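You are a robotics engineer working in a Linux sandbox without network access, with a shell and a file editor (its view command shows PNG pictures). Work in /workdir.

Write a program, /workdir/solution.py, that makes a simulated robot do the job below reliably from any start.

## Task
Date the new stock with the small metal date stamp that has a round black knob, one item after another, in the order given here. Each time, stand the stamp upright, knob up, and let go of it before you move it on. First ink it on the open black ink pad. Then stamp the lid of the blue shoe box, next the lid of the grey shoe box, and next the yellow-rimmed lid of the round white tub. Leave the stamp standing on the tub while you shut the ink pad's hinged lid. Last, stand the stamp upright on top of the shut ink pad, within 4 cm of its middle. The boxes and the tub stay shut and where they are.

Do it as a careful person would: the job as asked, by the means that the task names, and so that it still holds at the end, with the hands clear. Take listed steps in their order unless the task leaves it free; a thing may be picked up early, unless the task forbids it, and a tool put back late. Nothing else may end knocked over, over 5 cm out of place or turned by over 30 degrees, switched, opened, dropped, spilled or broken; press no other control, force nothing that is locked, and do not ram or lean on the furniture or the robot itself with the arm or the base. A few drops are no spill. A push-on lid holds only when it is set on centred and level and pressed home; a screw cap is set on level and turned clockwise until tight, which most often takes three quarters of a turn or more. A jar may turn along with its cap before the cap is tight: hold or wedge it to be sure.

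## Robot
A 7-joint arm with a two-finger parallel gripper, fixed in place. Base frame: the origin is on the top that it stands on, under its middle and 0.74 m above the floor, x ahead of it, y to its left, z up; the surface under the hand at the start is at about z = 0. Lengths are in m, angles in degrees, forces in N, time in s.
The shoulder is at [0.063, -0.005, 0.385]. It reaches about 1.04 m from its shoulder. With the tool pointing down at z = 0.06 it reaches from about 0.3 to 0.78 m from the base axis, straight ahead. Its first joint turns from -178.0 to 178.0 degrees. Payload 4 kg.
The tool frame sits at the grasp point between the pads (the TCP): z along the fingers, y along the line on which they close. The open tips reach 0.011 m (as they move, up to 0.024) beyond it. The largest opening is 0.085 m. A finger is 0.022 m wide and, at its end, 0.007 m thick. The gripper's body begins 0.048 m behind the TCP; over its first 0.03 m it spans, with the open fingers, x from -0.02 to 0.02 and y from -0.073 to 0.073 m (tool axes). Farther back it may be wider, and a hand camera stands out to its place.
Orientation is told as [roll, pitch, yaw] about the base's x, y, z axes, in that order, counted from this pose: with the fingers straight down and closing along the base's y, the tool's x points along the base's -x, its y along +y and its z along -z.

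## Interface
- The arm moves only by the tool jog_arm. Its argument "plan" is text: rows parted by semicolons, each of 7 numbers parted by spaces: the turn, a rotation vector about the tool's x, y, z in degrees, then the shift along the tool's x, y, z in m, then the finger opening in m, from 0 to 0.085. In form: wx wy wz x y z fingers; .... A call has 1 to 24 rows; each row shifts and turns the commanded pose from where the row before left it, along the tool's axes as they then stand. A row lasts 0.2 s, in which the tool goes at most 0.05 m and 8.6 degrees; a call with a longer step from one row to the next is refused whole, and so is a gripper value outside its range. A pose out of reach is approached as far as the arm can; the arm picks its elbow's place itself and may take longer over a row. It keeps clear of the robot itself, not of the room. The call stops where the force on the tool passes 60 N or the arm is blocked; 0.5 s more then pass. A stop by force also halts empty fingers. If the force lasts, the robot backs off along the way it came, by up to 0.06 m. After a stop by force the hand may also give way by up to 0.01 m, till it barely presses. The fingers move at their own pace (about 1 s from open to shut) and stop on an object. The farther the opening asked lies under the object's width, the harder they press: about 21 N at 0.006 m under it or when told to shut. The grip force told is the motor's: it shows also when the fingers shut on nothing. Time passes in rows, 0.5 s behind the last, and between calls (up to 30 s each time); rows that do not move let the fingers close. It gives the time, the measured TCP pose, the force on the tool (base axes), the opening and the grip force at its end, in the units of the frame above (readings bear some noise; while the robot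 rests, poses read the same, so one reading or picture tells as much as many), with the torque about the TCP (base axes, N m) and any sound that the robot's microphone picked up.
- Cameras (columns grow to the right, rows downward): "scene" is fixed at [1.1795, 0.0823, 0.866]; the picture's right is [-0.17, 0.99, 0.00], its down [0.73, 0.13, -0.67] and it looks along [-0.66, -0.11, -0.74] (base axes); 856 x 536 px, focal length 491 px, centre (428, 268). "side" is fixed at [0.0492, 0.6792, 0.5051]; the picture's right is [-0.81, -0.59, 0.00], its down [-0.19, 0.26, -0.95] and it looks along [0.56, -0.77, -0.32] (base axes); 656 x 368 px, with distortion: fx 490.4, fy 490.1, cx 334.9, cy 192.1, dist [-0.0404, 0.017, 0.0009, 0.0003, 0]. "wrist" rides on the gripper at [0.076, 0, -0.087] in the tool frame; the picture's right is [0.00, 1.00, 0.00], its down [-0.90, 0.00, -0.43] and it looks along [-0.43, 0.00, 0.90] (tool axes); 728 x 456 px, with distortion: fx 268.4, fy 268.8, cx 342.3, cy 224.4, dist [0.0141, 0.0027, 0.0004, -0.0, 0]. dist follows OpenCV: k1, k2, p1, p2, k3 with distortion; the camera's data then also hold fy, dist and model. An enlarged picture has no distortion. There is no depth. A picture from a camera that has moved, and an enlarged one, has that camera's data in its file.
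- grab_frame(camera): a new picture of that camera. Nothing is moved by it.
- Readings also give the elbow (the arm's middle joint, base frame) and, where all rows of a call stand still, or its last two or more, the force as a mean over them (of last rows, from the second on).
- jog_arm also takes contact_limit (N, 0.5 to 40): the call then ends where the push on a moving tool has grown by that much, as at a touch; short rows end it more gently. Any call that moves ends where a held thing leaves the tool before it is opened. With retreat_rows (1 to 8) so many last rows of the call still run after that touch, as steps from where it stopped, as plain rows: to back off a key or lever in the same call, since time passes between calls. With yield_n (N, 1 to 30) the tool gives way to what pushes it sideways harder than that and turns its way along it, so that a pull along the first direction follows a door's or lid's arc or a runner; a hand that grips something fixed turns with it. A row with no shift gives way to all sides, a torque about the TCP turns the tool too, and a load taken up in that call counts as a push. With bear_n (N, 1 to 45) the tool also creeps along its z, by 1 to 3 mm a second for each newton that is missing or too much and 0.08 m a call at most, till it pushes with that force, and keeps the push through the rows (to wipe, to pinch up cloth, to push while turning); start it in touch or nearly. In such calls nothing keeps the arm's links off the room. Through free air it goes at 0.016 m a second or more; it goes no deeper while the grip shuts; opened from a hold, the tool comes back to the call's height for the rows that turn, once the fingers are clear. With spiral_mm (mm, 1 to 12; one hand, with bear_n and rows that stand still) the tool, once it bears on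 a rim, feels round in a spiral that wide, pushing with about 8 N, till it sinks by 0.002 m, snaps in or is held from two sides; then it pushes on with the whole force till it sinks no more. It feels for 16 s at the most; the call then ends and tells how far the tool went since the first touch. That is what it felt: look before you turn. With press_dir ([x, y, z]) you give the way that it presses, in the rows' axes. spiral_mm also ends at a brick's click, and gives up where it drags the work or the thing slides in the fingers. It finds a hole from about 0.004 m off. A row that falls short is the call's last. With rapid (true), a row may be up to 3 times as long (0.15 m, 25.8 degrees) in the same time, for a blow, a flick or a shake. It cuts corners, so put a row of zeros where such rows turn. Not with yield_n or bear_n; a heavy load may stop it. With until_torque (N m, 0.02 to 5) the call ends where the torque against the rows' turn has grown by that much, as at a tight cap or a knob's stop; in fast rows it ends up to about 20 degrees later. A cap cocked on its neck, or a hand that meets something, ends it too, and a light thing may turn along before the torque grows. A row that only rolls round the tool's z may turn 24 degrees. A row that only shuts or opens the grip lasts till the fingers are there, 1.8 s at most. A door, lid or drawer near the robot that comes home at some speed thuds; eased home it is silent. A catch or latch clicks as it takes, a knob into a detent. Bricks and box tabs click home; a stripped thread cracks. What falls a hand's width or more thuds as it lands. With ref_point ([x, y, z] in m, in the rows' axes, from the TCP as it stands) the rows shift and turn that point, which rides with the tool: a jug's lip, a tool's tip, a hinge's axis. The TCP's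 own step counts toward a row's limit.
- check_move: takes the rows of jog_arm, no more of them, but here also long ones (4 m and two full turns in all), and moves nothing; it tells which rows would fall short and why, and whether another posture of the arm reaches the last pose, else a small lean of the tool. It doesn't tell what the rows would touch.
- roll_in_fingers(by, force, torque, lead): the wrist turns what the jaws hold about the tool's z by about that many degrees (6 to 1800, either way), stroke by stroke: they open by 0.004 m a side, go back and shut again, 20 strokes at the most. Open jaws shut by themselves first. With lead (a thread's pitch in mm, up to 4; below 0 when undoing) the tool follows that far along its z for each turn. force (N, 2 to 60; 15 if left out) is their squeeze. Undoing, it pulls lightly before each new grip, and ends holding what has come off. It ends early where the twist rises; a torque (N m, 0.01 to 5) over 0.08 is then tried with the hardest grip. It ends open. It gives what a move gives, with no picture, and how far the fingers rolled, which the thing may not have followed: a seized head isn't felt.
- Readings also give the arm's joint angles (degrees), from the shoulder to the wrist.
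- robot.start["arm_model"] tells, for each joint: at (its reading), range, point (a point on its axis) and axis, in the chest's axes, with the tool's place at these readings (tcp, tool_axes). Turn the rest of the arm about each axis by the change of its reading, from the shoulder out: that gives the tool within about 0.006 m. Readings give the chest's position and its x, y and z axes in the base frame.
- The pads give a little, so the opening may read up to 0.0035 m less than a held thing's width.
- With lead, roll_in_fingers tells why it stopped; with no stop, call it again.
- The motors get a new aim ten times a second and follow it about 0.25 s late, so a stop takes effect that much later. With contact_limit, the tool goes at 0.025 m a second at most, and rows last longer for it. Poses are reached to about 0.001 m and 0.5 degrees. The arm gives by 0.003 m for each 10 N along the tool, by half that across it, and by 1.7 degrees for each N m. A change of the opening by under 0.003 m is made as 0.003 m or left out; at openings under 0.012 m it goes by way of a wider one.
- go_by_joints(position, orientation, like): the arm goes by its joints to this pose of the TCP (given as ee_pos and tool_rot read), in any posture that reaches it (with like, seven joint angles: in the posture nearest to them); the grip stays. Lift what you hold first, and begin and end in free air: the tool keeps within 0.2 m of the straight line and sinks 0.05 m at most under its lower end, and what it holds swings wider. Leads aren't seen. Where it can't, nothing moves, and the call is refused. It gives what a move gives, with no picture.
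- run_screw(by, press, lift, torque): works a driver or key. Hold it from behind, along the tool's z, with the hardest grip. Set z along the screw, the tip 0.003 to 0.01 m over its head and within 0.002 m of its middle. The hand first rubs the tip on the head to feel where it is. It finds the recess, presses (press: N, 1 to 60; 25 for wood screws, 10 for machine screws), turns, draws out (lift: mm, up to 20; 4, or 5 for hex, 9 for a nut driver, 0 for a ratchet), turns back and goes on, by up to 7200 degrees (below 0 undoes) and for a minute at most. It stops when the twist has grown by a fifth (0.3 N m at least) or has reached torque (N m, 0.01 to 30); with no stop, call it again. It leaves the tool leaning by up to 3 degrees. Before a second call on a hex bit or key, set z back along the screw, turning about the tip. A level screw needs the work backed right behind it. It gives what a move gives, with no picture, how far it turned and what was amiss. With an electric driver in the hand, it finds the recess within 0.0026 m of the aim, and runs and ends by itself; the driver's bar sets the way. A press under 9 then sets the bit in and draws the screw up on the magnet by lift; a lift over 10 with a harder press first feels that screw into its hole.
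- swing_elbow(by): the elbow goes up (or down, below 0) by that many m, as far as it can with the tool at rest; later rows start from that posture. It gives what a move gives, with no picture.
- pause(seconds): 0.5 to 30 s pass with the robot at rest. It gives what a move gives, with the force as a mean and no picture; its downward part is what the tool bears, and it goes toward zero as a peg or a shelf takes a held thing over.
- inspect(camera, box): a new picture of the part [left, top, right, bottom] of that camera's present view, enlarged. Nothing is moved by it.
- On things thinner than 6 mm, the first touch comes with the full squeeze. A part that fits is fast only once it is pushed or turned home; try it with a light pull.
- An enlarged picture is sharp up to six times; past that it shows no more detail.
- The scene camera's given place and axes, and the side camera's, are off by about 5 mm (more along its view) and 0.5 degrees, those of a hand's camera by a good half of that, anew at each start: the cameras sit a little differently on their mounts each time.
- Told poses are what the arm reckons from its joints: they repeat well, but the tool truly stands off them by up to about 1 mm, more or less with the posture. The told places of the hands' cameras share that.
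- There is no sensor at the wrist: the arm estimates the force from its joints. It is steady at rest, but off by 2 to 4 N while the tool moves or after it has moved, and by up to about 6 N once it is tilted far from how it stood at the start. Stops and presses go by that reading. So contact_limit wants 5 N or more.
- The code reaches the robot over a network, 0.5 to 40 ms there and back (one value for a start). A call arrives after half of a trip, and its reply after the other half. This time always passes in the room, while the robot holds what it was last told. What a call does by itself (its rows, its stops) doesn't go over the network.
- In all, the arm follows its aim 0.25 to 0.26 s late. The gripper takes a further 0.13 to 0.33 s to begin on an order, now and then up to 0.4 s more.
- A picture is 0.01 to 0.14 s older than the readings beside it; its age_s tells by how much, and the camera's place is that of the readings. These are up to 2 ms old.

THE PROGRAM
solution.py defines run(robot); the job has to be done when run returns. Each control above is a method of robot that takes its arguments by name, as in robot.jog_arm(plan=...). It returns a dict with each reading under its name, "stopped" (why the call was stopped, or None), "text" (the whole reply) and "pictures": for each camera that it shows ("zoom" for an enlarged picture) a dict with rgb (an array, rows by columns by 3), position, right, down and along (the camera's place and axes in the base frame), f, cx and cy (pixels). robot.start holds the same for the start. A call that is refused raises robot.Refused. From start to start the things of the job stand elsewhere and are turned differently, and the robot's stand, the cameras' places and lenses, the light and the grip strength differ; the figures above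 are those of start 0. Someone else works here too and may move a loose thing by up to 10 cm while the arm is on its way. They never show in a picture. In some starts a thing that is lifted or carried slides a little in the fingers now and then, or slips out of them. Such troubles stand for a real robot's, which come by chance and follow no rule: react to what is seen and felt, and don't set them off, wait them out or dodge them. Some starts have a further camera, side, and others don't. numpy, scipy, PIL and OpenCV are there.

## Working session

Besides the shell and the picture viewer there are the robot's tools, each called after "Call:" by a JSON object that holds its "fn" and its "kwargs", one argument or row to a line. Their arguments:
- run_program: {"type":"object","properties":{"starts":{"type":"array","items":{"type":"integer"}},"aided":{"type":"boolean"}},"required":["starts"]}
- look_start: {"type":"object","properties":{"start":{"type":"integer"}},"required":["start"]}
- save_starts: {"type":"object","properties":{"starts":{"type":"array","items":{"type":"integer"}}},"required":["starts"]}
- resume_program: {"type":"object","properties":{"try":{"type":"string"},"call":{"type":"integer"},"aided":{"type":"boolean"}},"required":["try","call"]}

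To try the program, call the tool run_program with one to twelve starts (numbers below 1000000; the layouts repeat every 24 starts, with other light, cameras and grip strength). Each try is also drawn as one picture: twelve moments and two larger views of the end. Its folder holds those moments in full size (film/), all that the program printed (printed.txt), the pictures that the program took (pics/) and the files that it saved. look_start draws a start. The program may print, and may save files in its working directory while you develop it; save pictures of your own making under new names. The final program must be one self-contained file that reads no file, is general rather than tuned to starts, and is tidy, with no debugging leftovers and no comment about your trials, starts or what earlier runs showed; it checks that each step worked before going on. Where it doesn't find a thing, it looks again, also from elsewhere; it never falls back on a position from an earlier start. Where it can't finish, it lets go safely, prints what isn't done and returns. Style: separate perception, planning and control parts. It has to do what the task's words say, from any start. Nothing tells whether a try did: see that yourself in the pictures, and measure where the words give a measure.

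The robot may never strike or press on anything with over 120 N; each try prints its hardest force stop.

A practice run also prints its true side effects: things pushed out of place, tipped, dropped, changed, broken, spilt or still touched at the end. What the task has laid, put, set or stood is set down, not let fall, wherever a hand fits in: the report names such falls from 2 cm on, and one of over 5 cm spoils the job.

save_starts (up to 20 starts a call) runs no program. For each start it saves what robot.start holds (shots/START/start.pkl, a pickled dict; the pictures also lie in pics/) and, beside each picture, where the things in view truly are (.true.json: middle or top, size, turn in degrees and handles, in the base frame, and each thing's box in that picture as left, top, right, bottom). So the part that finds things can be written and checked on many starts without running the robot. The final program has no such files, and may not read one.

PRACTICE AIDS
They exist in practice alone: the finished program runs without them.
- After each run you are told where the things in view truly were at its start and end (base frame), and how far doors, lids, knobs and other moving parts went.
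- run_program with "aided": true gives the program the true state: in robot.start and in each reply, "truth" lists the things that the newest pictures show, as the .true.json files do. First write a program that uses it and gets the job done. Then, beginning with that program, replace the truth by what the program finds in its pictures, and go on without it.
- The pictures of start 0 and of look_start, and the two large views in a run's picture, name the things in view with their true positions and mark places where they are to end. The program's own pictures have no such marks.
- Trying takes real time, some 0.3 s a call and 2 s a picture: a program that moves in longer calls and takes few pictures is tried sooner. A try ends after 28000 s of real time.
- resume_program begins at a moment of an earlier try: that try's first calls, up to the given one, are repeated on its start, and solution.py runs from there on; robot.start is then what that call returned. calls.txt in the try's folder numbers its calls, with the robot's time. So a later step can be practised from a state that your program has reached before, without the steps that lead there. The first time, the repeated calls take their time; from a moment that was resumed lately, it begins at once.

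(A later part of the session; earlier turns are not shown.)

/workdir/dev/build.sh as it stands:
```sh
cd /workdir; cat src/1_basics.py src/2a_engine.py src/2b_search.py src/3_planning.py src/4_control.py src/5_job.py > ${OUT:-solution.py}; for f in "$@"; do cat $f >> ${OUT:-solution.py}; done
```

```bash
cd /workdir; cp -r src /tmp/src_c8a; bash dev/build.sh; python3 dev/unused.py; cat dev/synth.py; cat dev/tap.py; cat dev/flat.py
```

```text
unused ['_', '__init__', 'run']
undefined set()
import sys
A=sys.argv[1:]; sys.argv=['x','-']
exec(open('dev/lying.py').read())
pts=lambda t:np.vstack([fr.point(m.points) for m,fr in meshes_of(t)])
def gap(a,bs): return min(so.distance(pts(a)).min() for b in bs for so in b.solids())
def open_room(j):
    R=j.eyes.room
    if not hasattr(R,'d0'): R.d0=R.distances.copy()
    tall=R.d0<0
    for t in j.things.values():
        if not isinstance(t,Box): tall=tall&(level_distance(R.points,t.origin)>.2)
    R.distances=R.cell*(ndimage.distance_transform_edt(~tall)-ndimage.distance_transform_edt(tall))
def layout(j,T0,rng):
    g,b=T0[GreyBox],T0[BlueBox]; u=unit(b.origin-g.origin); v=np.cross(UP,u)
    if (T0[Pad].origin-g.origin)@v<0: v=-v
    at=lambda a,c:g.origin+a*u+c*v; r=lambda t:level_distance(t.origin,SH)
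    while True:
        tub=Tub(at(rng.uniform(.27,.61),.19+.28*rng.uniform()**2))
        pad=Pad(at(rng.uniform(0,.42),.18+.28*rng.uniform()**1.7),turned('z',rng.uniform(0,360)),110.)
        st=Stamp(at(rng.uniform(-.2,.12),.14+.33*rng.uniform()**1.3),turned('z',rng.uniform(0,360)))
        if r(tub)<.99 and .38<r(pad)<.8 and .245<r(st)<.67 and gap(tub,[g,b])>.028 and gap(pad,[g,b])>.008 and gap(pad,[tub])>.04 and gap(st,[g,b])>.018 and gap(st,[pad,tub])>.029 and j.planner.solids()[0].distance(pts(st)).min()>.06: break
    j.things.clear(); j.things.update({BlueBox:b,GreyBox:g,Tub:tub,Pad:pad,Stamp:st}); j.planner.table_points.clear(); j.planner.note_table(); open_room(j)
def lid_case(j):
    pl,K,T=j.planner,j.kinematics,j.things; T[Stamp]=Stamp(T[Tub].origin+TUB_TOP*UP)
    vs=pl.viewpoints(T[Pad],.27,4)
    if not len(vs): return 'NOVIEW'
    hand=vs[0]; post=K.postures(frame_of(hand))
    out=''
    for _ in range(4):
        m=next((m for m in pl.lid_ways(hand) if pl.route(frame_of(hand),post,m.path[0],READY_OPENING,None)),None)
        if m is None: return out+'NOLID'
        p=m.path[0]; out+='%s(%d,%d,%d) '%('rim' if m.pull_to else 'lid',K.swing(p),p[4],p[5])
        if not m.pull_to: return out
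        T[Pad]=replace(T[Pad],lid_angle=m.pull_to)
    return out+'LOOP'
def make(n,c):
    j,_=setup(n); T0=dict(j.things); layout(j,T0,np.random.default_rng(1000*n+c)); return j
if A and A[0]!='-':
  for n in range(int(A[0]),int(A[1])):
    j,_=setup(n); T0=dict(j.things)
    for c in range(int(A[2])):
        layout(j,T0,np.random.default_rng(1000*n+c)); T=j.things; t0=time.time(); out=''
        top=T[Pad].lid().point([[x,-.072,.008] for x in(-.055,0,.055)]); lg=np.min([s.distance(top) for s in solids_of([T[BlueBox],T[GreyBox],T[Tub]])],axis=0)
        if len(A)>3:
          for i,kind in enumerate((Pad,BlueBox,GreyBox,Tub,Pad)):
            if i==4: out+=' '+lid_case(j); T[Pad]=replace(T[Pad],lid_angle=0.)
            res=simulate(j,T[Stamp],kind); out+=' |'+res
            T[Stamp]=T[Stamp] if res.endswith('ok') else Stamp(T[kind].origin+T[kind].top*UP)
        else: out=lid_case(j)
        print(n,c,'rP%.2f rT%.2f'%(level_distance(T[Pad].origin,SH),level_distance(T[Tub].origin,SH)),'lidgap',(1000*lg).round().astype(int).tolist(),out,'%.0fs'%(time.time()-t0),flush=True)


import pickle, time
class Tap:
    """dev wrapper: logs calls and truth"""
    def __init__(s,robot):
        s.robot=robot; s.start=robot.start; s.Refused=robot.Refused; s.n=0; s.known={}; s.last=robot.start; s.f=open('log.txt','w'); s.t0=time.process_time(); s.pics=0
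        s.note(robot.start,'start')
    def log(s,*a): print(*a,file=s.f,flush=True)
    def note(s,r,name):
        if 'ee_pos' in r: s.last=r
        for t in r.get('truth',[]):
            key=t['name']
            if key=='box lid':
                old=[k for k in s.known if k.startswith('box') and np.linalg.norm(np.subtract(s.known[k]['centre'],t['centre']))<0.2]
                key=old[0] if old else 'box%d'%sum(k.startswith('box') for k in s.known)
            elif key not in('date stamp','ink pad','ink pad lid','lid'): continue
            if key in s.known and key!='date stamp' and key!='ink pad lid' and np.linalg.norm(np.subtract(s.known[key]['centre'],t['centre']))>0.003:
                for out in(print,s.log): out('MOVED',s.last['clock'],key,s.known[key]['centre'],t['centre'],s.known[key].get('yaw'),t.get('yaw'))
            s.known[key]=t
        if r.get('pictures'):
            s.pics+=1
            pics={k:dict(v,rgb=cv2.imencode('.jpg',v['rgb'],[1,97])[1]) for k,v in r['pictures'].items()}
            pickle.dump(dict(tag=name,pictures=pics,known=dict(s.known),reading={k:v for k,v in s.last.items() if k not in('pictures','truth')}),open('rec%03d.pkl'%s.n,'wb'))
    def __getattr__(s,name):
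        f=getattr(s.robot,name)
        def call(**k):
            try: r=f(**k)
            except s.Refused as e: s.log('   REFUSED',name,str(e)[:300]); raise
            s.n+=1; s.note(r,name)
            if name=='check_move':
                if 'short' in r['text']: s.log('  ',s.n,'chk',r['text'][:170])
            elif 'ee_pos' in r:
                extra=[l for l in r['text'].split('\n') if l.split(':')[0] not in('clock','ee_pos','tool_rot','contact_force','ft_torque','opening','gripper_force','joint angles','elbow','chest position','chest axes','mean force',"joints allow a turn about the tool's z of")]
                s.log('  ',s.n,name[:3],r['clock'],r['ee_pos'],r['tool_rot'],r['opening'],np.round(r['joint angles']).astype(int).tolist(),np.round(r['contact_force']).astype(int).tolist(),r['stopped'] or '',str(extra)[:260] if extra else '')
                if any(w in r['text'] for w in('leant','blocked','left the')): print('NOTE',s.n,r['clock'],str(extra)[:200])
            else: s.log('  ',s.n,name,k)
            return r
        return call
def brief(x,tap=None):
    if isinstance(x,Thing):
        out='%s(%s yaw %.0f'%(type(x).__name__,np.round(x.origin,3).tolist(),direction_of(x.axes[:,0]))
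        if isinstance(x,Stamp): out+=' tilt %.0f dir %.0f'%(x.tilt,direction_of(x.axes[:,2]))
        if isinstance(x,Pad): out+=' lid %.0f'%x.lid_angle
        keys={Stamp:['date stamp'],Pad:['ink pad'],Tub:['lid']}.get(type(x),['box0','box1'])
        ts=[tap.known[k] for k in keys if k in tap.known] if tap else []
        if ts:
            c=x.point([0,0,.0405]) if isinstance(x,Stamp) else x.origin
            t=min(ts,key=lambda t:np.linalg.norm(c[:2]-t['centre'][:2]))
            out+=' ERR %s tyaw %s'%(np.round((c-t['centre'])*1000)[:3 if isinstance(x,Stamp) else 2].astype(int).tolist(),t.get('yaw'))
            if isinstance(x,Stamp): out+=' ttilt %s'%t.get('tilt')
            if isinstance(x,Pad) and 'ink pad lid' in tap.known: out+=' tlid %s'%tap.known['ink pad lid']['now']
        return out+')'
    if isinstance(x,np.ndarray): return str(np.round(x,3).tolist()) if x.size<8 else 'array%s'%(x.shape,)
    if isinstance(x,(list,tuple)): return '['+', '.join(brief(y,tap) for y in x[:5])+']'
    if isinstance(x,float): return '%.3f'%x
    if isinstance(x,type): return x.__name__
    if isinstance(x,Move): return 'Move(%s %s %s)'%(brief(x.pose),x.hold or brief(x.push),x.on_target)
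    if isinstance(x,(bool,int,str,type(None),np.bool_)): return str(x)
    return '..'
_run=run
def run(robot):
    tap=Tap(robot); count={}
    def trace(cls,name,loud=False,after=None):
        f=getattr(cls,name)
        def g(self,*a,**k):
            count[name]=count.get(name,0)+1; head='%s(%s)'%(name,', '.join(brief(x) for x in a if not callable(x) or isinstance(x,type)))
            if loud: tap.log('>>',head)
            t=time.process_time()
            try: r=f(self,*a,**k)
            except (Setback,Unfinished) as e:
                tap.log('<<',name,'RAISED',repr(e))
                if not getattr(e,'told',0): print('SETBACK',tap.n,tap.last['clock'],name,e); e.told=1
                raise
            tap.log('<<',head if not loud else name,'->',brief(r,tap),after(self) if after else '','%.1fs'%(time.process_time()-t)); return r
        setattr(cls,name,g)
    allthings=lambda s:'\n      '+'\n      '.join(brief(t,tap) for t in s.things.values())
    for n in('take_stamp','put_stamp','push','find','examine','recover','shut_pad','inspect_pad','go_home','set_down','withdraw'): trace(Job,n,True)
    for n in('still_there','travel_for'): trace(Job,n)
    for n in('measure','candidates','sight'): trace(Eyes,n)
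    trace(Eyes,'discover',after=allthings); trace(Eyes,'review',after=allthings); trace(Eyes,'measure_lid',after=lambda s:brief(s.things[Pad],tap))
    if 'extra_traces' in globals(): extra_traces(trace,tap)
    _run(tap)
    print('calls',tap.n,'pics',tap.pics,'clock',tap.last['clock'],'cpu %.0f'%(time.process_time()-tap.t0),{k:count.get(k,0) for k in('take_stamp','put_stamp','push','find','shut_pad','go_home')})

def _steps(self):
    arm=self.arm
    def flatten():
        pad=self.things[Pad]; b=self.kinematics.bearing(pad.origin); full=int(abs(pad.origin[0])*1e4)%3>0
        for L in (0,15,30,45):
          for h in (b,b+40,b-40,b+80,b-80):
            P=lambda y,z:backed_off(np.r_[pad.point([0,y,z]),h,L],.024)
            way=np.array([P(0.0,.12),P(0.0,.05),P(.085,.05),P(.085,.012 if full else .03)])
            if np.isfinite(self.planner.cost(way,0.,self.planner.solids(Pad))).all() and self.travel(way[0]): break
          else: continue
          break
        arm.set_fingers(0.); arm.follow(map(frame_of,way[1:]),.005,contact_limit=10); arm.shift(.1*UP); arm.set_fingers(READY_OPENING)
        return True
    return [('survey',self.survey),('flat',flatten),('shut',self.shut_pad)]
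Job.steps=_steps
ROUNDS_PER_STEP=7
def extra_traces(trace,tap):
    f=Job.inspect_pad
    def ip(self):
        f(self); print('   pad',brief(self.things[Pad],tap),'call',tap.n)
    Job.inspect_pad=ip
    trace(Job,'raise_lid',True); trace(Job,'lower_lid',True)
```

```bash
cd /workdir; cat src/2a_engine.py
```

```text
# ======================================================================================
# Perception
# ======================================================================================


def block_mesh(low, high, spacing):
    return Mesh(corners(low, high), spacing)


def round_mesh(profile, spacing, sides=24):
    """A part turned about z, from its (radius, height) profile."""
    turns = turned("z", np.arange(sides) * 360.0 / sides)
    return Mesh(np.vstack([turns @ [radius, 0.0, height] for radius, height in profile]), spacing)


STAMP_MESHES = [
    block_mesh((-0.0234, -0.0125, 0.0043), (0.0234, 0.0125, 0.0356), 0.003),
    round_mesh([(0.0078, 0.036), (0.0068, 0.052)], 0.004, 16),
    round_mesh([(0.0040, 0.046), (0.0146, 0.0665), (0.0146, 0.0720), (0.0132, 0.0770),
                (0.0075, 0.0800), (0.001, STAMP_HEIGHT)], 0.004)]
TRAY_MESH = block_mesh((-PAD_HALF[0], -PAD_HALF[1], 0.0), (*PAD_HALF, PAD_TRAY_TOP), 0.005)
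LID_MESH = block_mesh((-PAD_HALF[0], -2 * PAD_HALF[1], 0.0),
                      (PAD_HALF[0], 0.0, LID_THICKNESS), 0.005)
LID_BACK_MESH = block_mesh((-PAD_HALF[0], -2 * PAD_HALF[1], LID_THICKNESS - 0.001),
                           (PAD_HALF[0], 0.0, LID_THICKNESS), 0.05)
BOX_MESHES = [block_mesh((-BOX_HALF[0], -BOX_HALF[1], 0.084), (*BOX_HALF, BOX_TOP), 0.015),
              block_mesh((-0.156, -0.096, 0.0), (0.156, 0.096, 0.090), 0.015)]
TUB_MESHES = [round_mesh([(TUB_RADIUS, 0.102), (TUB_RADIUS, TUB_TOP)], 0.008, 36),
              round_mesh([(0.048, 0.0), (0.055, 0.105)], 0.010, 36)]
FINGER_MESHES = [block_mesh((-0.011, side * 0.0425, -0.0265), (0.011, side * 0.0495, 0.011), 0.003)
                 for side in (-1, 1)]
MESHES = {Stamp: STAMP_MESHES, BlueBox: BOX_MESHES, GreyBox: BOX_MESHES, Tub: TUB_MESHES,
          Fingers: FINGER_MESHES}


def meshes_of(*things):
    """The things' convex parts, each with the frame that it is given in."""
    parts = []
    for thing in things:
        if isinstance(thing, Pad):
            parts += [(TRAY_MESH, thing), (LID_MESH, thing.lid())]
        else:
            parts += [(mesh, thing) for mesh in MESHES[type(thing)]]
    return parts


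def hidden_by(parts, eye, points):
    hidden = np.zeros(len(points), bool)
    for mesh, frame in parts:
        hidden |= mesh.hides(frame.local(eye), frame.local(points))
    return hidden


@dataclass(frozen=True)
class Camera:
    position: np.ndarray
    axes: np.ndarray
    focal: np.ndarray
    centre: np.ndarray
    size: np.ndarray

    @staticmethod
    def of(picture, shift=0.0):
        return Camera(np.array(picture["position"]) + shift,
                      np.column_stack([picture["right"], picture["down"], picture["along"]]),
                      np.array([picture["f"], picture.get("fy", picture["f"])]),
                      np.array([picture["cx"], picture["cy"]]) - 0.5,
                      np.array(picture["rgb"].shape[1::-1]))

    def depth(self, points):
        return (points - self.position) @ self.axes[:, 2]

    def project(self, points):
        local = (points - self.position) @ self.axes
        return self.centre + self.focal * local[..., :2] / np.maximum(local[..., 2:], 1e-3)

    def pixels_per_metre(self, point):
        return self.focal[0] / max(self.depth(point), 0.02)

    def box_around(self, point, radius):
        """The part of the picture that shows a point's surroundings, or None."""
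        middle, half = self.project(point), radius * self.pixels_per_metre(point)
        if (middle < 0).any() or (middle > self.size).any():
            return None
        box = np.clip([middle - half, middle + half], 0, self.size)
        return box.round().astype(int).ravel().tolist()


def table_level(rgb):
    """How bright the red table shows in a picture; other colours are judged against it."""
    red, green, blue = rgb.reshape(-1, 3).T.astype(float)
    levels = red[(red > 1.5 * green) & (red > 1.5 * blue) & (red > 40.0)]
    return float(np.median(levels)) if len(levels) > 500 else 140.0


class View:
    """A picture without distortion, its camera, and where the robot blocks the sight."""

    def __init__(self, picture, robot_parts, level, shift=0.0):
        self.camera = camera = Camera.of(picture, shift)
        self.project = camera.project
        self.level = level
        self.rgb = np.ascontiguousarray(picture["rgb"], np.uint8)
        if np.any(picture.get("dist", 0)):
            matrix = np.vstack([np.column_stack([np.diag(camera.focal), camera.centre]), UP])
            self.rgb = cv2.undistort(self.rgb, matrix, np.array(picture["dist"], float))
        self.free = np.zeros(self.rgb.shape[:2], np.uint8)
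        self.free[5:-5, 5:-5] = 1
        self.paint(self.free, robot_parts, 0)
        self.edge_maps = {}

    def paint(self, image, parts, value):
        """Fill the silhouettes of convex parts, given by their corners."""
        for part in parts:
            if self.camera.depth(part).min() > 0.005:
                hull = cv2.convexHull(self.project(part).round().astype(np.int32))
                cv2.fillConvexPoly(image, hull, value)

    def shows(self, points):
        return lookup(self.free, self.project(points)) > 0

    @cached_property
    def colours(self):
        smooth = cv2.GaussianBlur(self.rgb.astype(np.float32), (0, 0), 0.8)
        r, g, b = cv2.split(smooth / self.level + 0.01)
        brightness = np.maximum(np.maximum(r, g), b)
        red = (g < 0.62 * r) & (b < 0.66 * r) & (r > 0.25)
        blue = (b > 1.9 * r) & (g > 1.35 * r) & (b > 0.35)
        neutral = (g > 0.9 * r) & (g < 1.35 * r) & (b > 0.9 * r) & (b < 1.6 * r)
        return {"red": red, "blue": blue, "yellow": (b < 0.65 * g) & (g > 0.72 * r) & (g > 0.4),
                "grey": neutral & (brightness > 0.62) & (brightness < 1.4),
                "black": (brightness < 0.7) & ~red & ~blue,
                "dark": (brightness < 1.0) & ~red & ~blue}

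    def edges(self, blur):
        """Edge strength (0 to 1) and doubled direction, as one complex number per pixel."""
        blur = 2.0 ** (round(2 * np.log2(max(blur, 0.7))) / 2)
        if blur not in self.edge_maps:
            smooth = cv2.GaussianBlur(np.log(self.rgb + np.float32(20.0)), (0, 0), blur)
            dx, dy = (cv2.Sobel(smooth, cv2.CV_32F, *order) * (blur / 8)
                      for order in ((1, 0), (0, 1)))
            xx, yy, xy = (cv2.transform(product, np.ones((1, 3)) / 3)
                          for product in (dx * dx, dy * dy, dx * dy))
            strength = np.sqrt(xx + yy) + 1e-6
            self.edge_maps[blur] = ((xx - yy + 2j * xy) / (strength * (strength + 0.025))
                                    * self.free).astype(np.complex64)
        return self.edge_maps[blur]


def lookup(image, pixels):
    """The image's values at the nearest pixels; its border stands for all that is outside."""
    columns = np.clip(pixels[..., 0] + 0.5, 0, image.shape[1] - 1).astype(np.intp)
    rows = np.clip(pixels[..., 1] + 0.5, 0, image.shape[0] - 1).astype(np.intp)
    return image[rows, columns]


class Outline:
    """The edges that a thing would show in a view, as short weighted pieces."""

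    def __init__(self, view, parts, others=()):
        self.view = view
        eye, pieces = view.camera.position, []
        for index, (mesh, frame) in enumerate(parts):
            points, steps = mesh.edges_seen_from(frame.local(eye))
            points, steps = frame.point(points), steps @ frame.axes.T
            seen = ~hidden_by(parts[:index] + parts[index + 1:], eye, points)
            pieces.append((points[seen], steps[seen], np.full(seen.sum(), index)))
        self.points, steps, self.part = (np.concatenate(column) for column in zip(*pieces))
        self.pixels = view.project(self.points)
        along = view.project(self.points + steps / 2) - view.project(self.points - steps / 2)
        self.middle = np.mean([frame.point(mesh.points.mean(axis=0)) for mesh, frame in parts], 0)
        self.scale = view.camera.pixels_per_metre(self.middle)
        self.normals = unit(along) @ [[0.0, 1.0], [-1.0, 0.0]]
        self.lengths = np.linalg.norm(along, axis=1) / self.scale
        self.length = max(self.lengths.sum(), 1e-6)
        self.in_sight = ~hidden_by(others, eye, self.points)
        self.facing = (self.normals @ [1.0, -1j]) ** 2

    def match(self, pixels, blur):
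        """How well the picture's edges at these pixels run along the pieces (-1 to 1)."""
        return (lookup(self.view.edges(blur * self.scale), pixels) * self.facing).real

    def share_seen(self):
        return self.lengths @ (self.in_sight & self.view.shows(self.points)) / self.length

    def scores(self, shifts, blur):
        """The mean match, for each of several small shifts of the thing."""
        moves = self.view.project(self.middle + shifts) - self.view.project(self.middle)
        pixels = self.pixels + moves[:, None]
        weights = self.lengths * self.in_sight
        seen = lookup(self.view.free, pixels) @ weights
        return self.match(pixels, blur) @ weights / (0.75 * seen + 0.25 * self.length)

    def pull(self, reach, blur):
        """For each piece: the gradient of its offset across the edge with its position,
        the offset to the edges nearby (m), and the weight that this finding deserves."""
        offsets = np.linspace(-2.5, 2.5, 21)[:, None] * reach
        match = self.match(self.pixels + (offsets * self.scale)[..., None] * self.normals, blur)
        votes = np.maximum(match, 0.0) ** 4 * np.exp(-0.5 * (offsets / reach) ** 2)
        total = votes.sum(axis=0) + 1e-9
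        gradient = np.stack([((self.view.project(self.points + 1e-4 * axis) - self.pixels)
                              * self.normals).sum(axis=1) for axis in np.eye(3)], axis=1)
        weight = self.lengths * self.in_sight * total / (total + 0.2)
        return gradient / (1e-4 * self.scale), (votes * offsets).sum(axis=0) / total, weight


def refined(thing, view, give, others, grain):
    """Fit a thing's outline to a picture's edges. `give` tells how far it may plausibly be
    off: along x, y and z (m), about them (degrees), and in a pad's lid angle."""
    give = np.r_[give[:3], np.radians(give[3:]), np.zeros(7 - len(give))]
    moved = np.zeros(7)
    for reach in grain * np.r_[np.geomspace(1.5, 0.5, 7), [0.5] * 3]:
        outline = Outline(view, meshes_of(thing), others)
        gradient, offset, weight = outline.pull(reach, max(grain, reach) / 2)
        swing = np.zeros(len(offset))
        if isinstance(thing, Pad):
            arms = outline.points - thing.lid().origin
            swing = np.cross(gradient, arms) @ thing.axes[:, 0] * (outline.part == 1)
        turn = np.cross(outline.points - thing.origin, gradient)
        rows = np.column_stack([gradient, turn, swing]) * give
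        weighted = rows.T * weight / (0.02 * reach ** 2)
        step = np.linalg.solve(np.eye(7) + weighted @ rows, 1.5 * weighted @ offset - moved)
        moved, step = moved + step, step * give
        thing = replace(thing, origin=thing.origin + step[:3],
                        axes=Rotation.from_rotvec(step[3:6]).as_matrix() @ thing.axes)
        if isinstance(thing, Pad):
            thing = replace(thing, lid_angle=np.clip(thing.lid_angle + np.degrees(step[6]), 0, 180))
    return thing


def level_shifts(radius, step):
    line = np.arange(-int(radius / step), int(radius / step) + 1) * step
    shifts = np.array(list(itertools.product(line, line, [0.0])))
    return shifts[np.linalg.norm(shifts, axis=1) <= radius]
```

```bash
cd /workdir; cat src/2b_search.py
```

```text
def ranked(scored):
    return sorted(scored, key=lambda pair: -pair[0])


@dataclass(frozen=True)
class Looks:
    """What marks a kind of thing in a picture."""
    colour: str
    marks: np.ndarray       # points of the thing that show this colour
    patch: float            # the radius of the patch of this colour
    slack: float            # how far the patch's middle may lie from the marks' middle
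    extent: float           # the radius of a picture that shows it all
    grain: float            # how finely edges are compared
    give: tuple             # see refined()


BOX_LOOKS = Looks("blue", grid_points(np.linspace(-0.14, 0.14, 6), [-0.08, -0.05, 0.05, 0.08],
                                      BOX_TOP).reshape(-1, 3),
                  0.09, 0.10, 0.35, 0.005, (0.02, 0.02, 0, 0, 0, 10))
LOOKS = {
    BlueBox: BOX_LOOKS,
    GreyBox: replace(BOX_LOOKS, colour="grey"),
    Tub: Looks("yellow", turned("z", np.arange(0, 360, 20)) @ [0.0545, 0.0, TUB_TOP - 0.001],
               0.07, 0.05, 0.14, 0.003, (0.01, 0.01, 0, 0, 0, 0)),
    Pad: Looks("dark", grid_points([-0.04, 0.0, 0.04], [-0.02, 0.02], 0.013).reshape(-1, 3),
               0.03, 0.07, 0.13, 0.0025, (0.01, 0.01, 0, 0, 0, 10, 5)),
    Stamp: Looks("black", np.vstack([np.eye(3), -np.eye(3)]) * 0.009 + KNOB_HEIGHT * UP,
                 0.011, 0.035, 0.085, 0.0016, (0.01, 0.01, 0, 0, 0, 15))}

WORKSPACE = ((-0.5, 1.3), (-1.1, 1.1))
OPEN_LID = 105.0
DOUBTFUL, LIKELY, SURE = 0.25, 0.40, 0.52


def stances(tilts, rolls):
    """The stamp's axes for each tilt, roll about its stem and direction of its knob."""
    directions = turned("z", np.arange(0, 360, 18))
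    return np.vstack([directions @ turned("x", tilt) @ turned("z", roll)
                      for tilt, roll in zip(tilts, rolls)])


STANDING = turned("z", np.arange(0, 180, 22.5))
AT_REST = np.vstack([STANDING, stances([88.0, 90.0], [0.0, 90.0])])
PROPPED = stances(*zip(*itertools.product([25, 45, 62, 76, 102, 116, 135], [0, 60, 90, 120])))


def middle_of(thing):
    return thing.point(LOOKS[type(thing)].marks.mean(axis=0))


def overlap(pad, view, others):
    """How nearly the pad's silhouette is the patch where a view does not show the table.
    The back of the open lid mirrors the table, and so is left out."""
    line = np.arange(-0.16, 0.16, 0.004)
    points = pad.origin + grid_points(line, line, 0.0).reshape(-1, 3)
    eye = view.camera.position
    covered = hidden_by(meshes_of(pad), eye, points)
    around = ndimage.binary_dilation(covered.reshape(len(line), -1), iterations=7).ravel()
    points, covered = points[around], covered[around]
    if pad.lid_angle > 60.0 and pad.lid().local(eye)[2] > LID_THICKNESS:
        others = [*others, (LID_BACK_MESH, pad.lid())]
    seen = view.shows(points) & ~hidden_by(others, eye, points)
    found = ~lookup(view.colours["red"], view.project(points))
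    return (seen & found & covered).sum() / ((seen & (found | covered)).sum() + 1.0)


def shine(stamp, view, others):
    """How many times brighter than its knob the upward face of the stamp's metal body shows."""
    low, high = np.array(STAMP_BODY)
    upward = np.abs(stamp.axes[2]).argmax()
    spans = [np.linspace(-0.4, 0.4, 7)] * 3
    spans[upward] = [0.5 * np.sign(stamp.axes[2, upward])]
    face = stamp.point((low + high) / 2 + np.array(list(itertools.product(*spans))) * (high - low))
    face = face[view.shows(face)
                & ~hidden_by(others + meshes_of(stamp)[1:], view.camera.position, face)]
    body, knob = (lookup(view.rgb[..., 1], view.project(points)) + 5.0
                  for points in (face, stamp.point(LOOKS[Stamp].marks)))
    return np.percentile(body, 75) / np.percentile(knob, 25) if len(face) else 1.0


def confidence(thing, view, others):
    """How well a view bears a thing out by its edges and its colours (0 to 1)."""
    looks = LOOKS[type(thing)]
    edges = Outline(view, meshes_of(thing), others).scores(np.zeros((1, 3)), looks.grain / 2)[0]
    if isinstance(thing, Pad):
        return float(edges * np.interp(overlap(thing, view, others), [0.45, 0.93], [0.1, 1.0]))
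    marks = thing.point(looks.marks)
    seen = view.shows(marks) & ~hidden_by(others, view.camera.position, marks)
    coloured = lookup(view.colours[looks.colour], view.project(marks)) & seen
    share = (coloured.sum() + 0.5) / (seen.sum() + 1.0)
    if isinstance(thing, Stamp):
        return float(edges * np.interp(share, [0.0, 0.5], [0.2, 1.0])
                     * np.interp(shine(thing, view, others), [1.1, 1.6], [0.5, 1.0]))
    return float(edges * min(1.0, 0.1 + share))


def best_fits(guesses, view, radius, others, keep=4, give=None):
    """Slide each guess about within a radius and refine the best: (confidence, thing) pairs."""
    fits, placed = [], []
    for guess in guesses:
        grain = LOOKS[type(guess)].grain
        shifts = level_shifts(radius, 1.5 * grain)
        scores = (Outline(view, meshes_of(guess), others).scores(shifts, grain)
                  - 0.02 * np.linalg.norm(shifts, axis=1) / radius)
        placed.append((scores.max(), guess.moved(shifts[scores.argmax()])))
    for _, thing in ranked(placed)[:keep]:
        looks = LOOKS[type(thing)]
        thing = refined(thing, view, give or looks.give, others, looks.grain)
        fits.append((confidence(thing, view, others), thing))
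    return ranked(fits)


def patches(view, looks, height, allowed, count):
    """Places on a level plane where a patch of the colour stands out from its surroundings."""
    cell = min(looks.patch / 2.5, 0.012)
    points = grid_points(*(np.arange(*span, cell) for span in WORKSPACE), height)
    pixels = view.project(points)
    seen = lookup(view.free, pixels).astype(np.float32)
    coloured = lookup(view.colours[looks.colour], pixels) * seen
    width = int(2 * looks.patch / cell) | 1
    inner, outer = (cv2.blur(coloured, (size, size)) / cv2.blur(seen, (size, size)).clip(0.6)
                    for size in (width, 4 * width + 1))
    contrast = cv2.GaussianBlur(inner - outer, (0, 0), width / 6)
    peaks = (contrast == ndimage.maximum_filter(contrast, width + 2)) & (contrast > 0.08)
    peaks[peaks] = allowed(points[peaks])
    return list(points[peaks][np.argsort(-contrast[peaks])[:count]])


def resting_stamps(eye, sighted, all_axes, things):
    """Stamps with the given axes that rest on something, their knobs seen on one line of sight."""
    ray = sighted - eye
    heights = np.arange(np.clip(eye[2] - 0.04, 0.02, 0.215), 0.0, -0.006)
    knobs = eye + ray * ((heights - eye[2]) / min(ray[2], -1e-3))[:, None]
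    things = [thing for thing in things if thing.solids()[0].distance(knobs).min() < 0.09]
    visible = np.minimum.accumulate(gaps(knobs, solids_of(things))) > -0.008
    skins = knobs[:, None, None] + (STAMP_SKIN - KNOB_HEIGHT * UP) @ all_axes.transpose(0, 2, 1)
    gap = (skins[..., 2] - level_under(skins, things)).min(axis=-1)
    lands = (gap[:-1] > 0) & (gap[1:] <= 0) & (gap[1:] > -0.015)
    stamps = []
    for row, column in np.argwhere(lands & visible[:-1, None]):
        share = gap[row, column] / (gap[row, column] - gap[row + 1, column])
        knob = knobs[row] + share * (knobs[row + 1] - knobs[row])
        stamps.append(Stamp(knob - KNOB_HEIGHT * all_axes[column][:, 2], all_axes[column]))
    return stamps


def guesses_at(seed, like, view, things):
    """The poses in which a thing like this one could make a patch of its colour at the seed."""
    if isinstance(like, Stamp):
        return resting_stamps(view.camera.position, seed, AT_REST, things)
    turns = {Tub: [0.0], Pad: np.arange(0, 360, 15)}.get(type(like), np.arange(0, 180, 12))
    return [replace(like, origin=seed * [1.0, 1.0, 0.0], axes=turned("z", turn)) for turn in turns]


def search(like, view, things, allowed, count=4, seeds=()):
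    """Where a view may show a thing like this one among the others; the likeliest first."""
    looks, others, fits = LOOKS[type(like)], meshes_of(*things), []
    for seed in [*patches(view, looks, looks.marks[:, 2].mean(), allowed, count), *seeds]:
        fits += best_fits(guesses_at(seed, like, view, things), view, looks.slack, others)[:1]
    return ranked(fits)


def lid_fits(pad, view, others):
    """The pad with its hinge on either side and its lid at any angle: (confidence, pad) pairs."""
    pads = [refined(replace(pad, axes=pad.axes @ turned("z", turn), lid_angle=angle), view,
                    (0.003, 0.003, 0, 0, 0, 2, 8), others, LOOKS[Pad].grain)
            for turn in (0.0, 180.0) for angle in np.linspace(0.0, 180.0, 11)]
    return ranked((confidence(pad, view, others), replace(pad, lid_angle=0.0) if pad.shut else pad)
                  for pad in pads)


def refit(known, view, radius, others):
    """Fit a thing close to where it is thought to be: (confidence, thing)."""
    fits = best_fits([known], view, radius, others) + best_fits([known], view, 0.001, others)
    if isinstance(known, Pad) and ranked(fits)[0][0] < SURE:
        fits += [fit for fit in lid_fits(known, view, others) if fit[0] > SURE]
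    return ranked(fits)[0]


def camera_offset(view, hand):
    """How far the hand's camera sits from its told place, going by where it shows the fingers:
    (confidence, offset in the tool frame)."""
    axes, placed = view.camera.axes, []
    shifts = level_shifts(0.010, 0.0008) @ axes.T
    for depth in np.linspace(-0.015, 0.015, 21):
        fingers = Fingers(hand.origin + depth * axes[:, 2], hand.axes)
        scores = Outline(view, meshes_of(fingers)).scores(shifts, 0.0006)
        placed.append((scores.max(), fingers.moved(shifts[scores.argmax()])))
    score, fingers = ranked(placed)[0]
    return score, -hand.local(refined(fingers, view, (0.002,) * 3 + (0,) * 3, (), 0.0006).origin)


def robot_parts(reading, shoulder):
    """The robot at a reading, as convex parts in the base frame."""
    hand = tool_frame(reading)
    joints = [shoulder * [1.0, 1.0, 0.3], shoulder, reading["elbow"], hand.point(-0.31 * UP)]
    ball = 0.045 * corners((-1.0,) * 3, (1.0,) * 3)
    return ([hand.point(part) for part in hand_parts(reading["opening"])]
            + [np.vstack([ball + start, ball + end]) for start, end in zip(joints, joints[1:])])


def depth_within(outline, points):
    """How deep points lie within the convex hull of others, seen from above."""
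    planes = ConvexHull(np.array(outline)[:, :2], qhull_options="QJ").equations
    return -(points[..., :2] @ planes[:, :2].T + planes[:, 2]).max(axis=-1)


class Room:
    """A map of where the robot has room above the job's things: between them, and where a
    picture has looked through to the bare table. Elsewhere something tall may stand."""
    cell = 0.01

    def __init__(self, shoulder):
        self.shoulder = shoulder
        self.points = grid_points(*(np.arange(*span, self.cell) for span in WORKSPACE), 0.15)
        self.clear = level_distance(self.points, shoulder) < 0.15
        self.distances = np.zeros(self.clear.shape)

    def add(self, view, things):
        low = view.colours["red"].astype(np.uint8)
        view.paint(low, [frame.point(mesh.vertices) for mesh, frame in meshes_of(*things)], 1)
        low = cv2.morphologyEx(low, cv2.MORPH_CLOSE, np.ones((3, 3))) * view.free
        self.clear |= ndimage.binary_erosion(lookup(low, view.project(self.points)))
        clear = self.clear
        if len(things) > 1:
            middles = [self.shoulder, *(thing.origin for thing in things)]
            clear = clear | (depth_within(middles, self.points) > -0.06)
        labels, _ = ndimage.label(ndimage.binary_opening(~clear))
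        tall = (np.bincount(labels.ravel()) * self.cell ** 2 > 0.02)[labels] & (labels > 0)
        self.distances = self.cell * (ndimage.distance_transform_edt(~tall)
                                      - ndimage.distance_transform_edt(tall))

    def distance(self, points):
        """How far points are from the nearest tall thing, seen from above."""
        return lookup(self.distances, (points[..., 1::-1] - self.points[0, 0, 1::-1]) / self.cell)


class Eyes:
    """Takes pictures and keeps what they show: the things, by kind, and the room."""

    def __init__(self, robot, arm):
        self.robot, self.arm = robot, arm
        self.shoulder = arm.kinematics.shoulder
        self.things = {}
        self.room = Room(self.shoulder)
        pictures = robot.start["pictures"]
        self.fixed_cameras = [name for name in pictures if name != "wrist"]
        self.levels = {name: table_level(picture["rgb"]) for name, picture in pictures.items()}
        self.hand_camera = Camera.of(pictures["wrist"])
        self.mount = Thing(self.hand_camera.position, self.hand_camera.axes).relative_to(arm.frame)
        self.offsets = [(DOUBTFUL, np.zeros(3))]
        self.calibrate(pictures["wrist"])
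        self.discover([self.view_of(name, picture) for name, picture in pictures.items()])

    def calibrate(self, picture):
        if self.arm.reading["opening"] > 0.083:
            view = View(picture, (), self.levels["wrist"])
            self.offsets = ranked([*self.offsets, camera_offset(view, self.arm.frame)])

    def view_of(self, name, picture):
        blocking = robot_parts(self.arm.reading, self.shoulder)
        if self.arm.grip:
            held = self.arm.grip.stamp.placed_in(self.arm.frame)
            blocking += [held.point(mesh.vertices) for mesh in STAMP_MESHES]
        shift = self.arm.frame.axes @ self.offsets[0][1] if name == "wrist" else 0.0
        return View(picture, blocking, self.levels[name], shift)

    def view(self, name):
        picture = self.robot.grab_frame(camera=name)["pictures"][name]
        if name == "wrist":
            self.calibrate(picture)
        return self.view_of(name, picture)

    def all_views(self):
        return [self.view(name) for name in ["wrist", *self.fixed_cameras]]

    def close_view(self, point, radius):
        """The hand camera's enlarged view of a point's surroundings; None if it looks away."""
        mount = self.mount.placed_in(self.arm.frame)
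        camera = replace(self.hand_camera, position=mount.origin, axes=mount.axes)
        box = camera.box_around(point, radius)
        if box is None:
            return None
        if box[3] - box[1] > 0.8 * camera.size[1]:
            return self.view("wrist")
        reply = self.robot.inspect(camera="wrist", box=box)
        return self.view_of("wrist", reply["pictures"]["zoom"])

    def besides(self, kind):
        return [thing for other, thing in self.things.items() if other is not kind]

    def within_reach(self, points):
        return np.abs(level_distance(points, self.shoulder) - 0.66) < 0.5

    def candidates(self, like, views, allowed, count=4):
        """Fits from several views; those that other views agree with come first."""
        things = self.besides(type(like))
        fits = [fit for view in views for fit in search(like, view, things, allowed, count)
                if fit[0] > DOUBTFUL]

        def backing(fit):
            return fit[0] + sum(score - DOUBTFUL for score, other in fits
                                if level_distance(other.origin, fit[1].origin) < 0.04)
        return sorted(fits, key=backing, reverse=True)

    def discover(self, views):
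        """Add to the things that are known, the large ones first, and to the map of the room."""
        def in_the_open(points):
            return self.within_reach(points) & (self.room.distance(points) > 0)

        large = [kind(np.zeros(3)) for kind in (BlueBox, GreyBox, Tub)]
        small = [Pad(np.zeros(3), lid_angle=OPEN_LID), Stamp(np.zeros(3))]
        for group, allowed in ((large, self.within_reach), (small, in_the_open)):
            for like in group:
                if type(like) not in self.things:
                    for score, thing in self.candidates(like, views, allowed)[:1]:
                        if score > LIKELY:
                            self.things[type(thing)] = thing
            for view in views:
                self.room.add(view, list(self.things.values()))

    def review(self, name):
        """Correct the things that a camera shows well: by the hand's camera however little,
        by a fixed one only where they have been moved. Gives the view."""
        view = self.view(name)
        for kind, known in list(self.things.items()):
            others = meshes_of(*self.besides(kind))
            if kind is Stamp or Outline(view, meshes_of(known), others).share_seen() < 0.45:
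                continue
            fits = [refit(known, view, 0.025, others)]
            if fits[0][0] < LIKELY:
                fits += search(known, view, self.besides(kind), near(known, 0.15), 2)
            score, thing = ranked(fits)[0]
            if score > SURE and (name == "wrist"
                                 or level_distance(thing.origin, known.origin) > 0.03):
                self.things[kind] = thing
        return view

    def measure(self, candidate):
        """Fit a thing with the hand's camera where it is thought to be: (confidence, thing)."""
        kind, middle = type(candidate), middle_of(candidate)
        view = self.close_view(middle, LOOKS[kind].extent)
        if view is None:
            return 0.0, candidate
        things = self.besides(kind)
        others = meshes_of(*things)
        score, thing = refit(candidate, view, 0.02, others)
        for rival_score, rival in search(candidate, view, things, near(candidate, 0.12), 2,
                                         [middle])[:1]:
            if rival_score > score + 0.06:
                score, thing = rival_score, rival
        if kind is Stamp and DOUBTFUL < score < SURE + 0.1 * (not thing.upright):
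            propped = resting_stamps(view.camera.position, thing.knob, PROPPED, things)
            for rival_score, rival in best_fits(propped, view, 0.008, others, 6,
                                                (0.004, 0.004, 0.001, 8, 8, 8))[:1]:
                if rival_score > score + 0.10:
                    score, thing = rival_score, rival
        return score, thing

    def sight(self, kind):
        """Measure a thing from where the hand is, also if it has been moved; True if it shows."""
        known = self.things[kind]
        fits = [self.measure(known)]
        if fits[0][0] < LIKELY:
            fits += [self.measure(thing) for _, thing in
                     self.candidates(known, [self.view("wrist")], near(known, 0.16))[:2]]
        score, thing = ranked(fits)[0]
        if score > LIKELY:
            self.things[kind] = thing
        return score > LIKELY

    def measure_lid(self):
        pad = self.things[Pad]
        view = self.close_view(pad.origin, LOOKS[Pad].extent)
        if view is not None:
            self.things[Pad] = lid_fits(pad, view, meshes_of(*self.besides(Pad)))[0][1]


def near(thing, radius):
    """A test for points within a radius of a thing, seen from above."""
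    return lambda points: level_distance(points, middle_of(thing)) < radius
```

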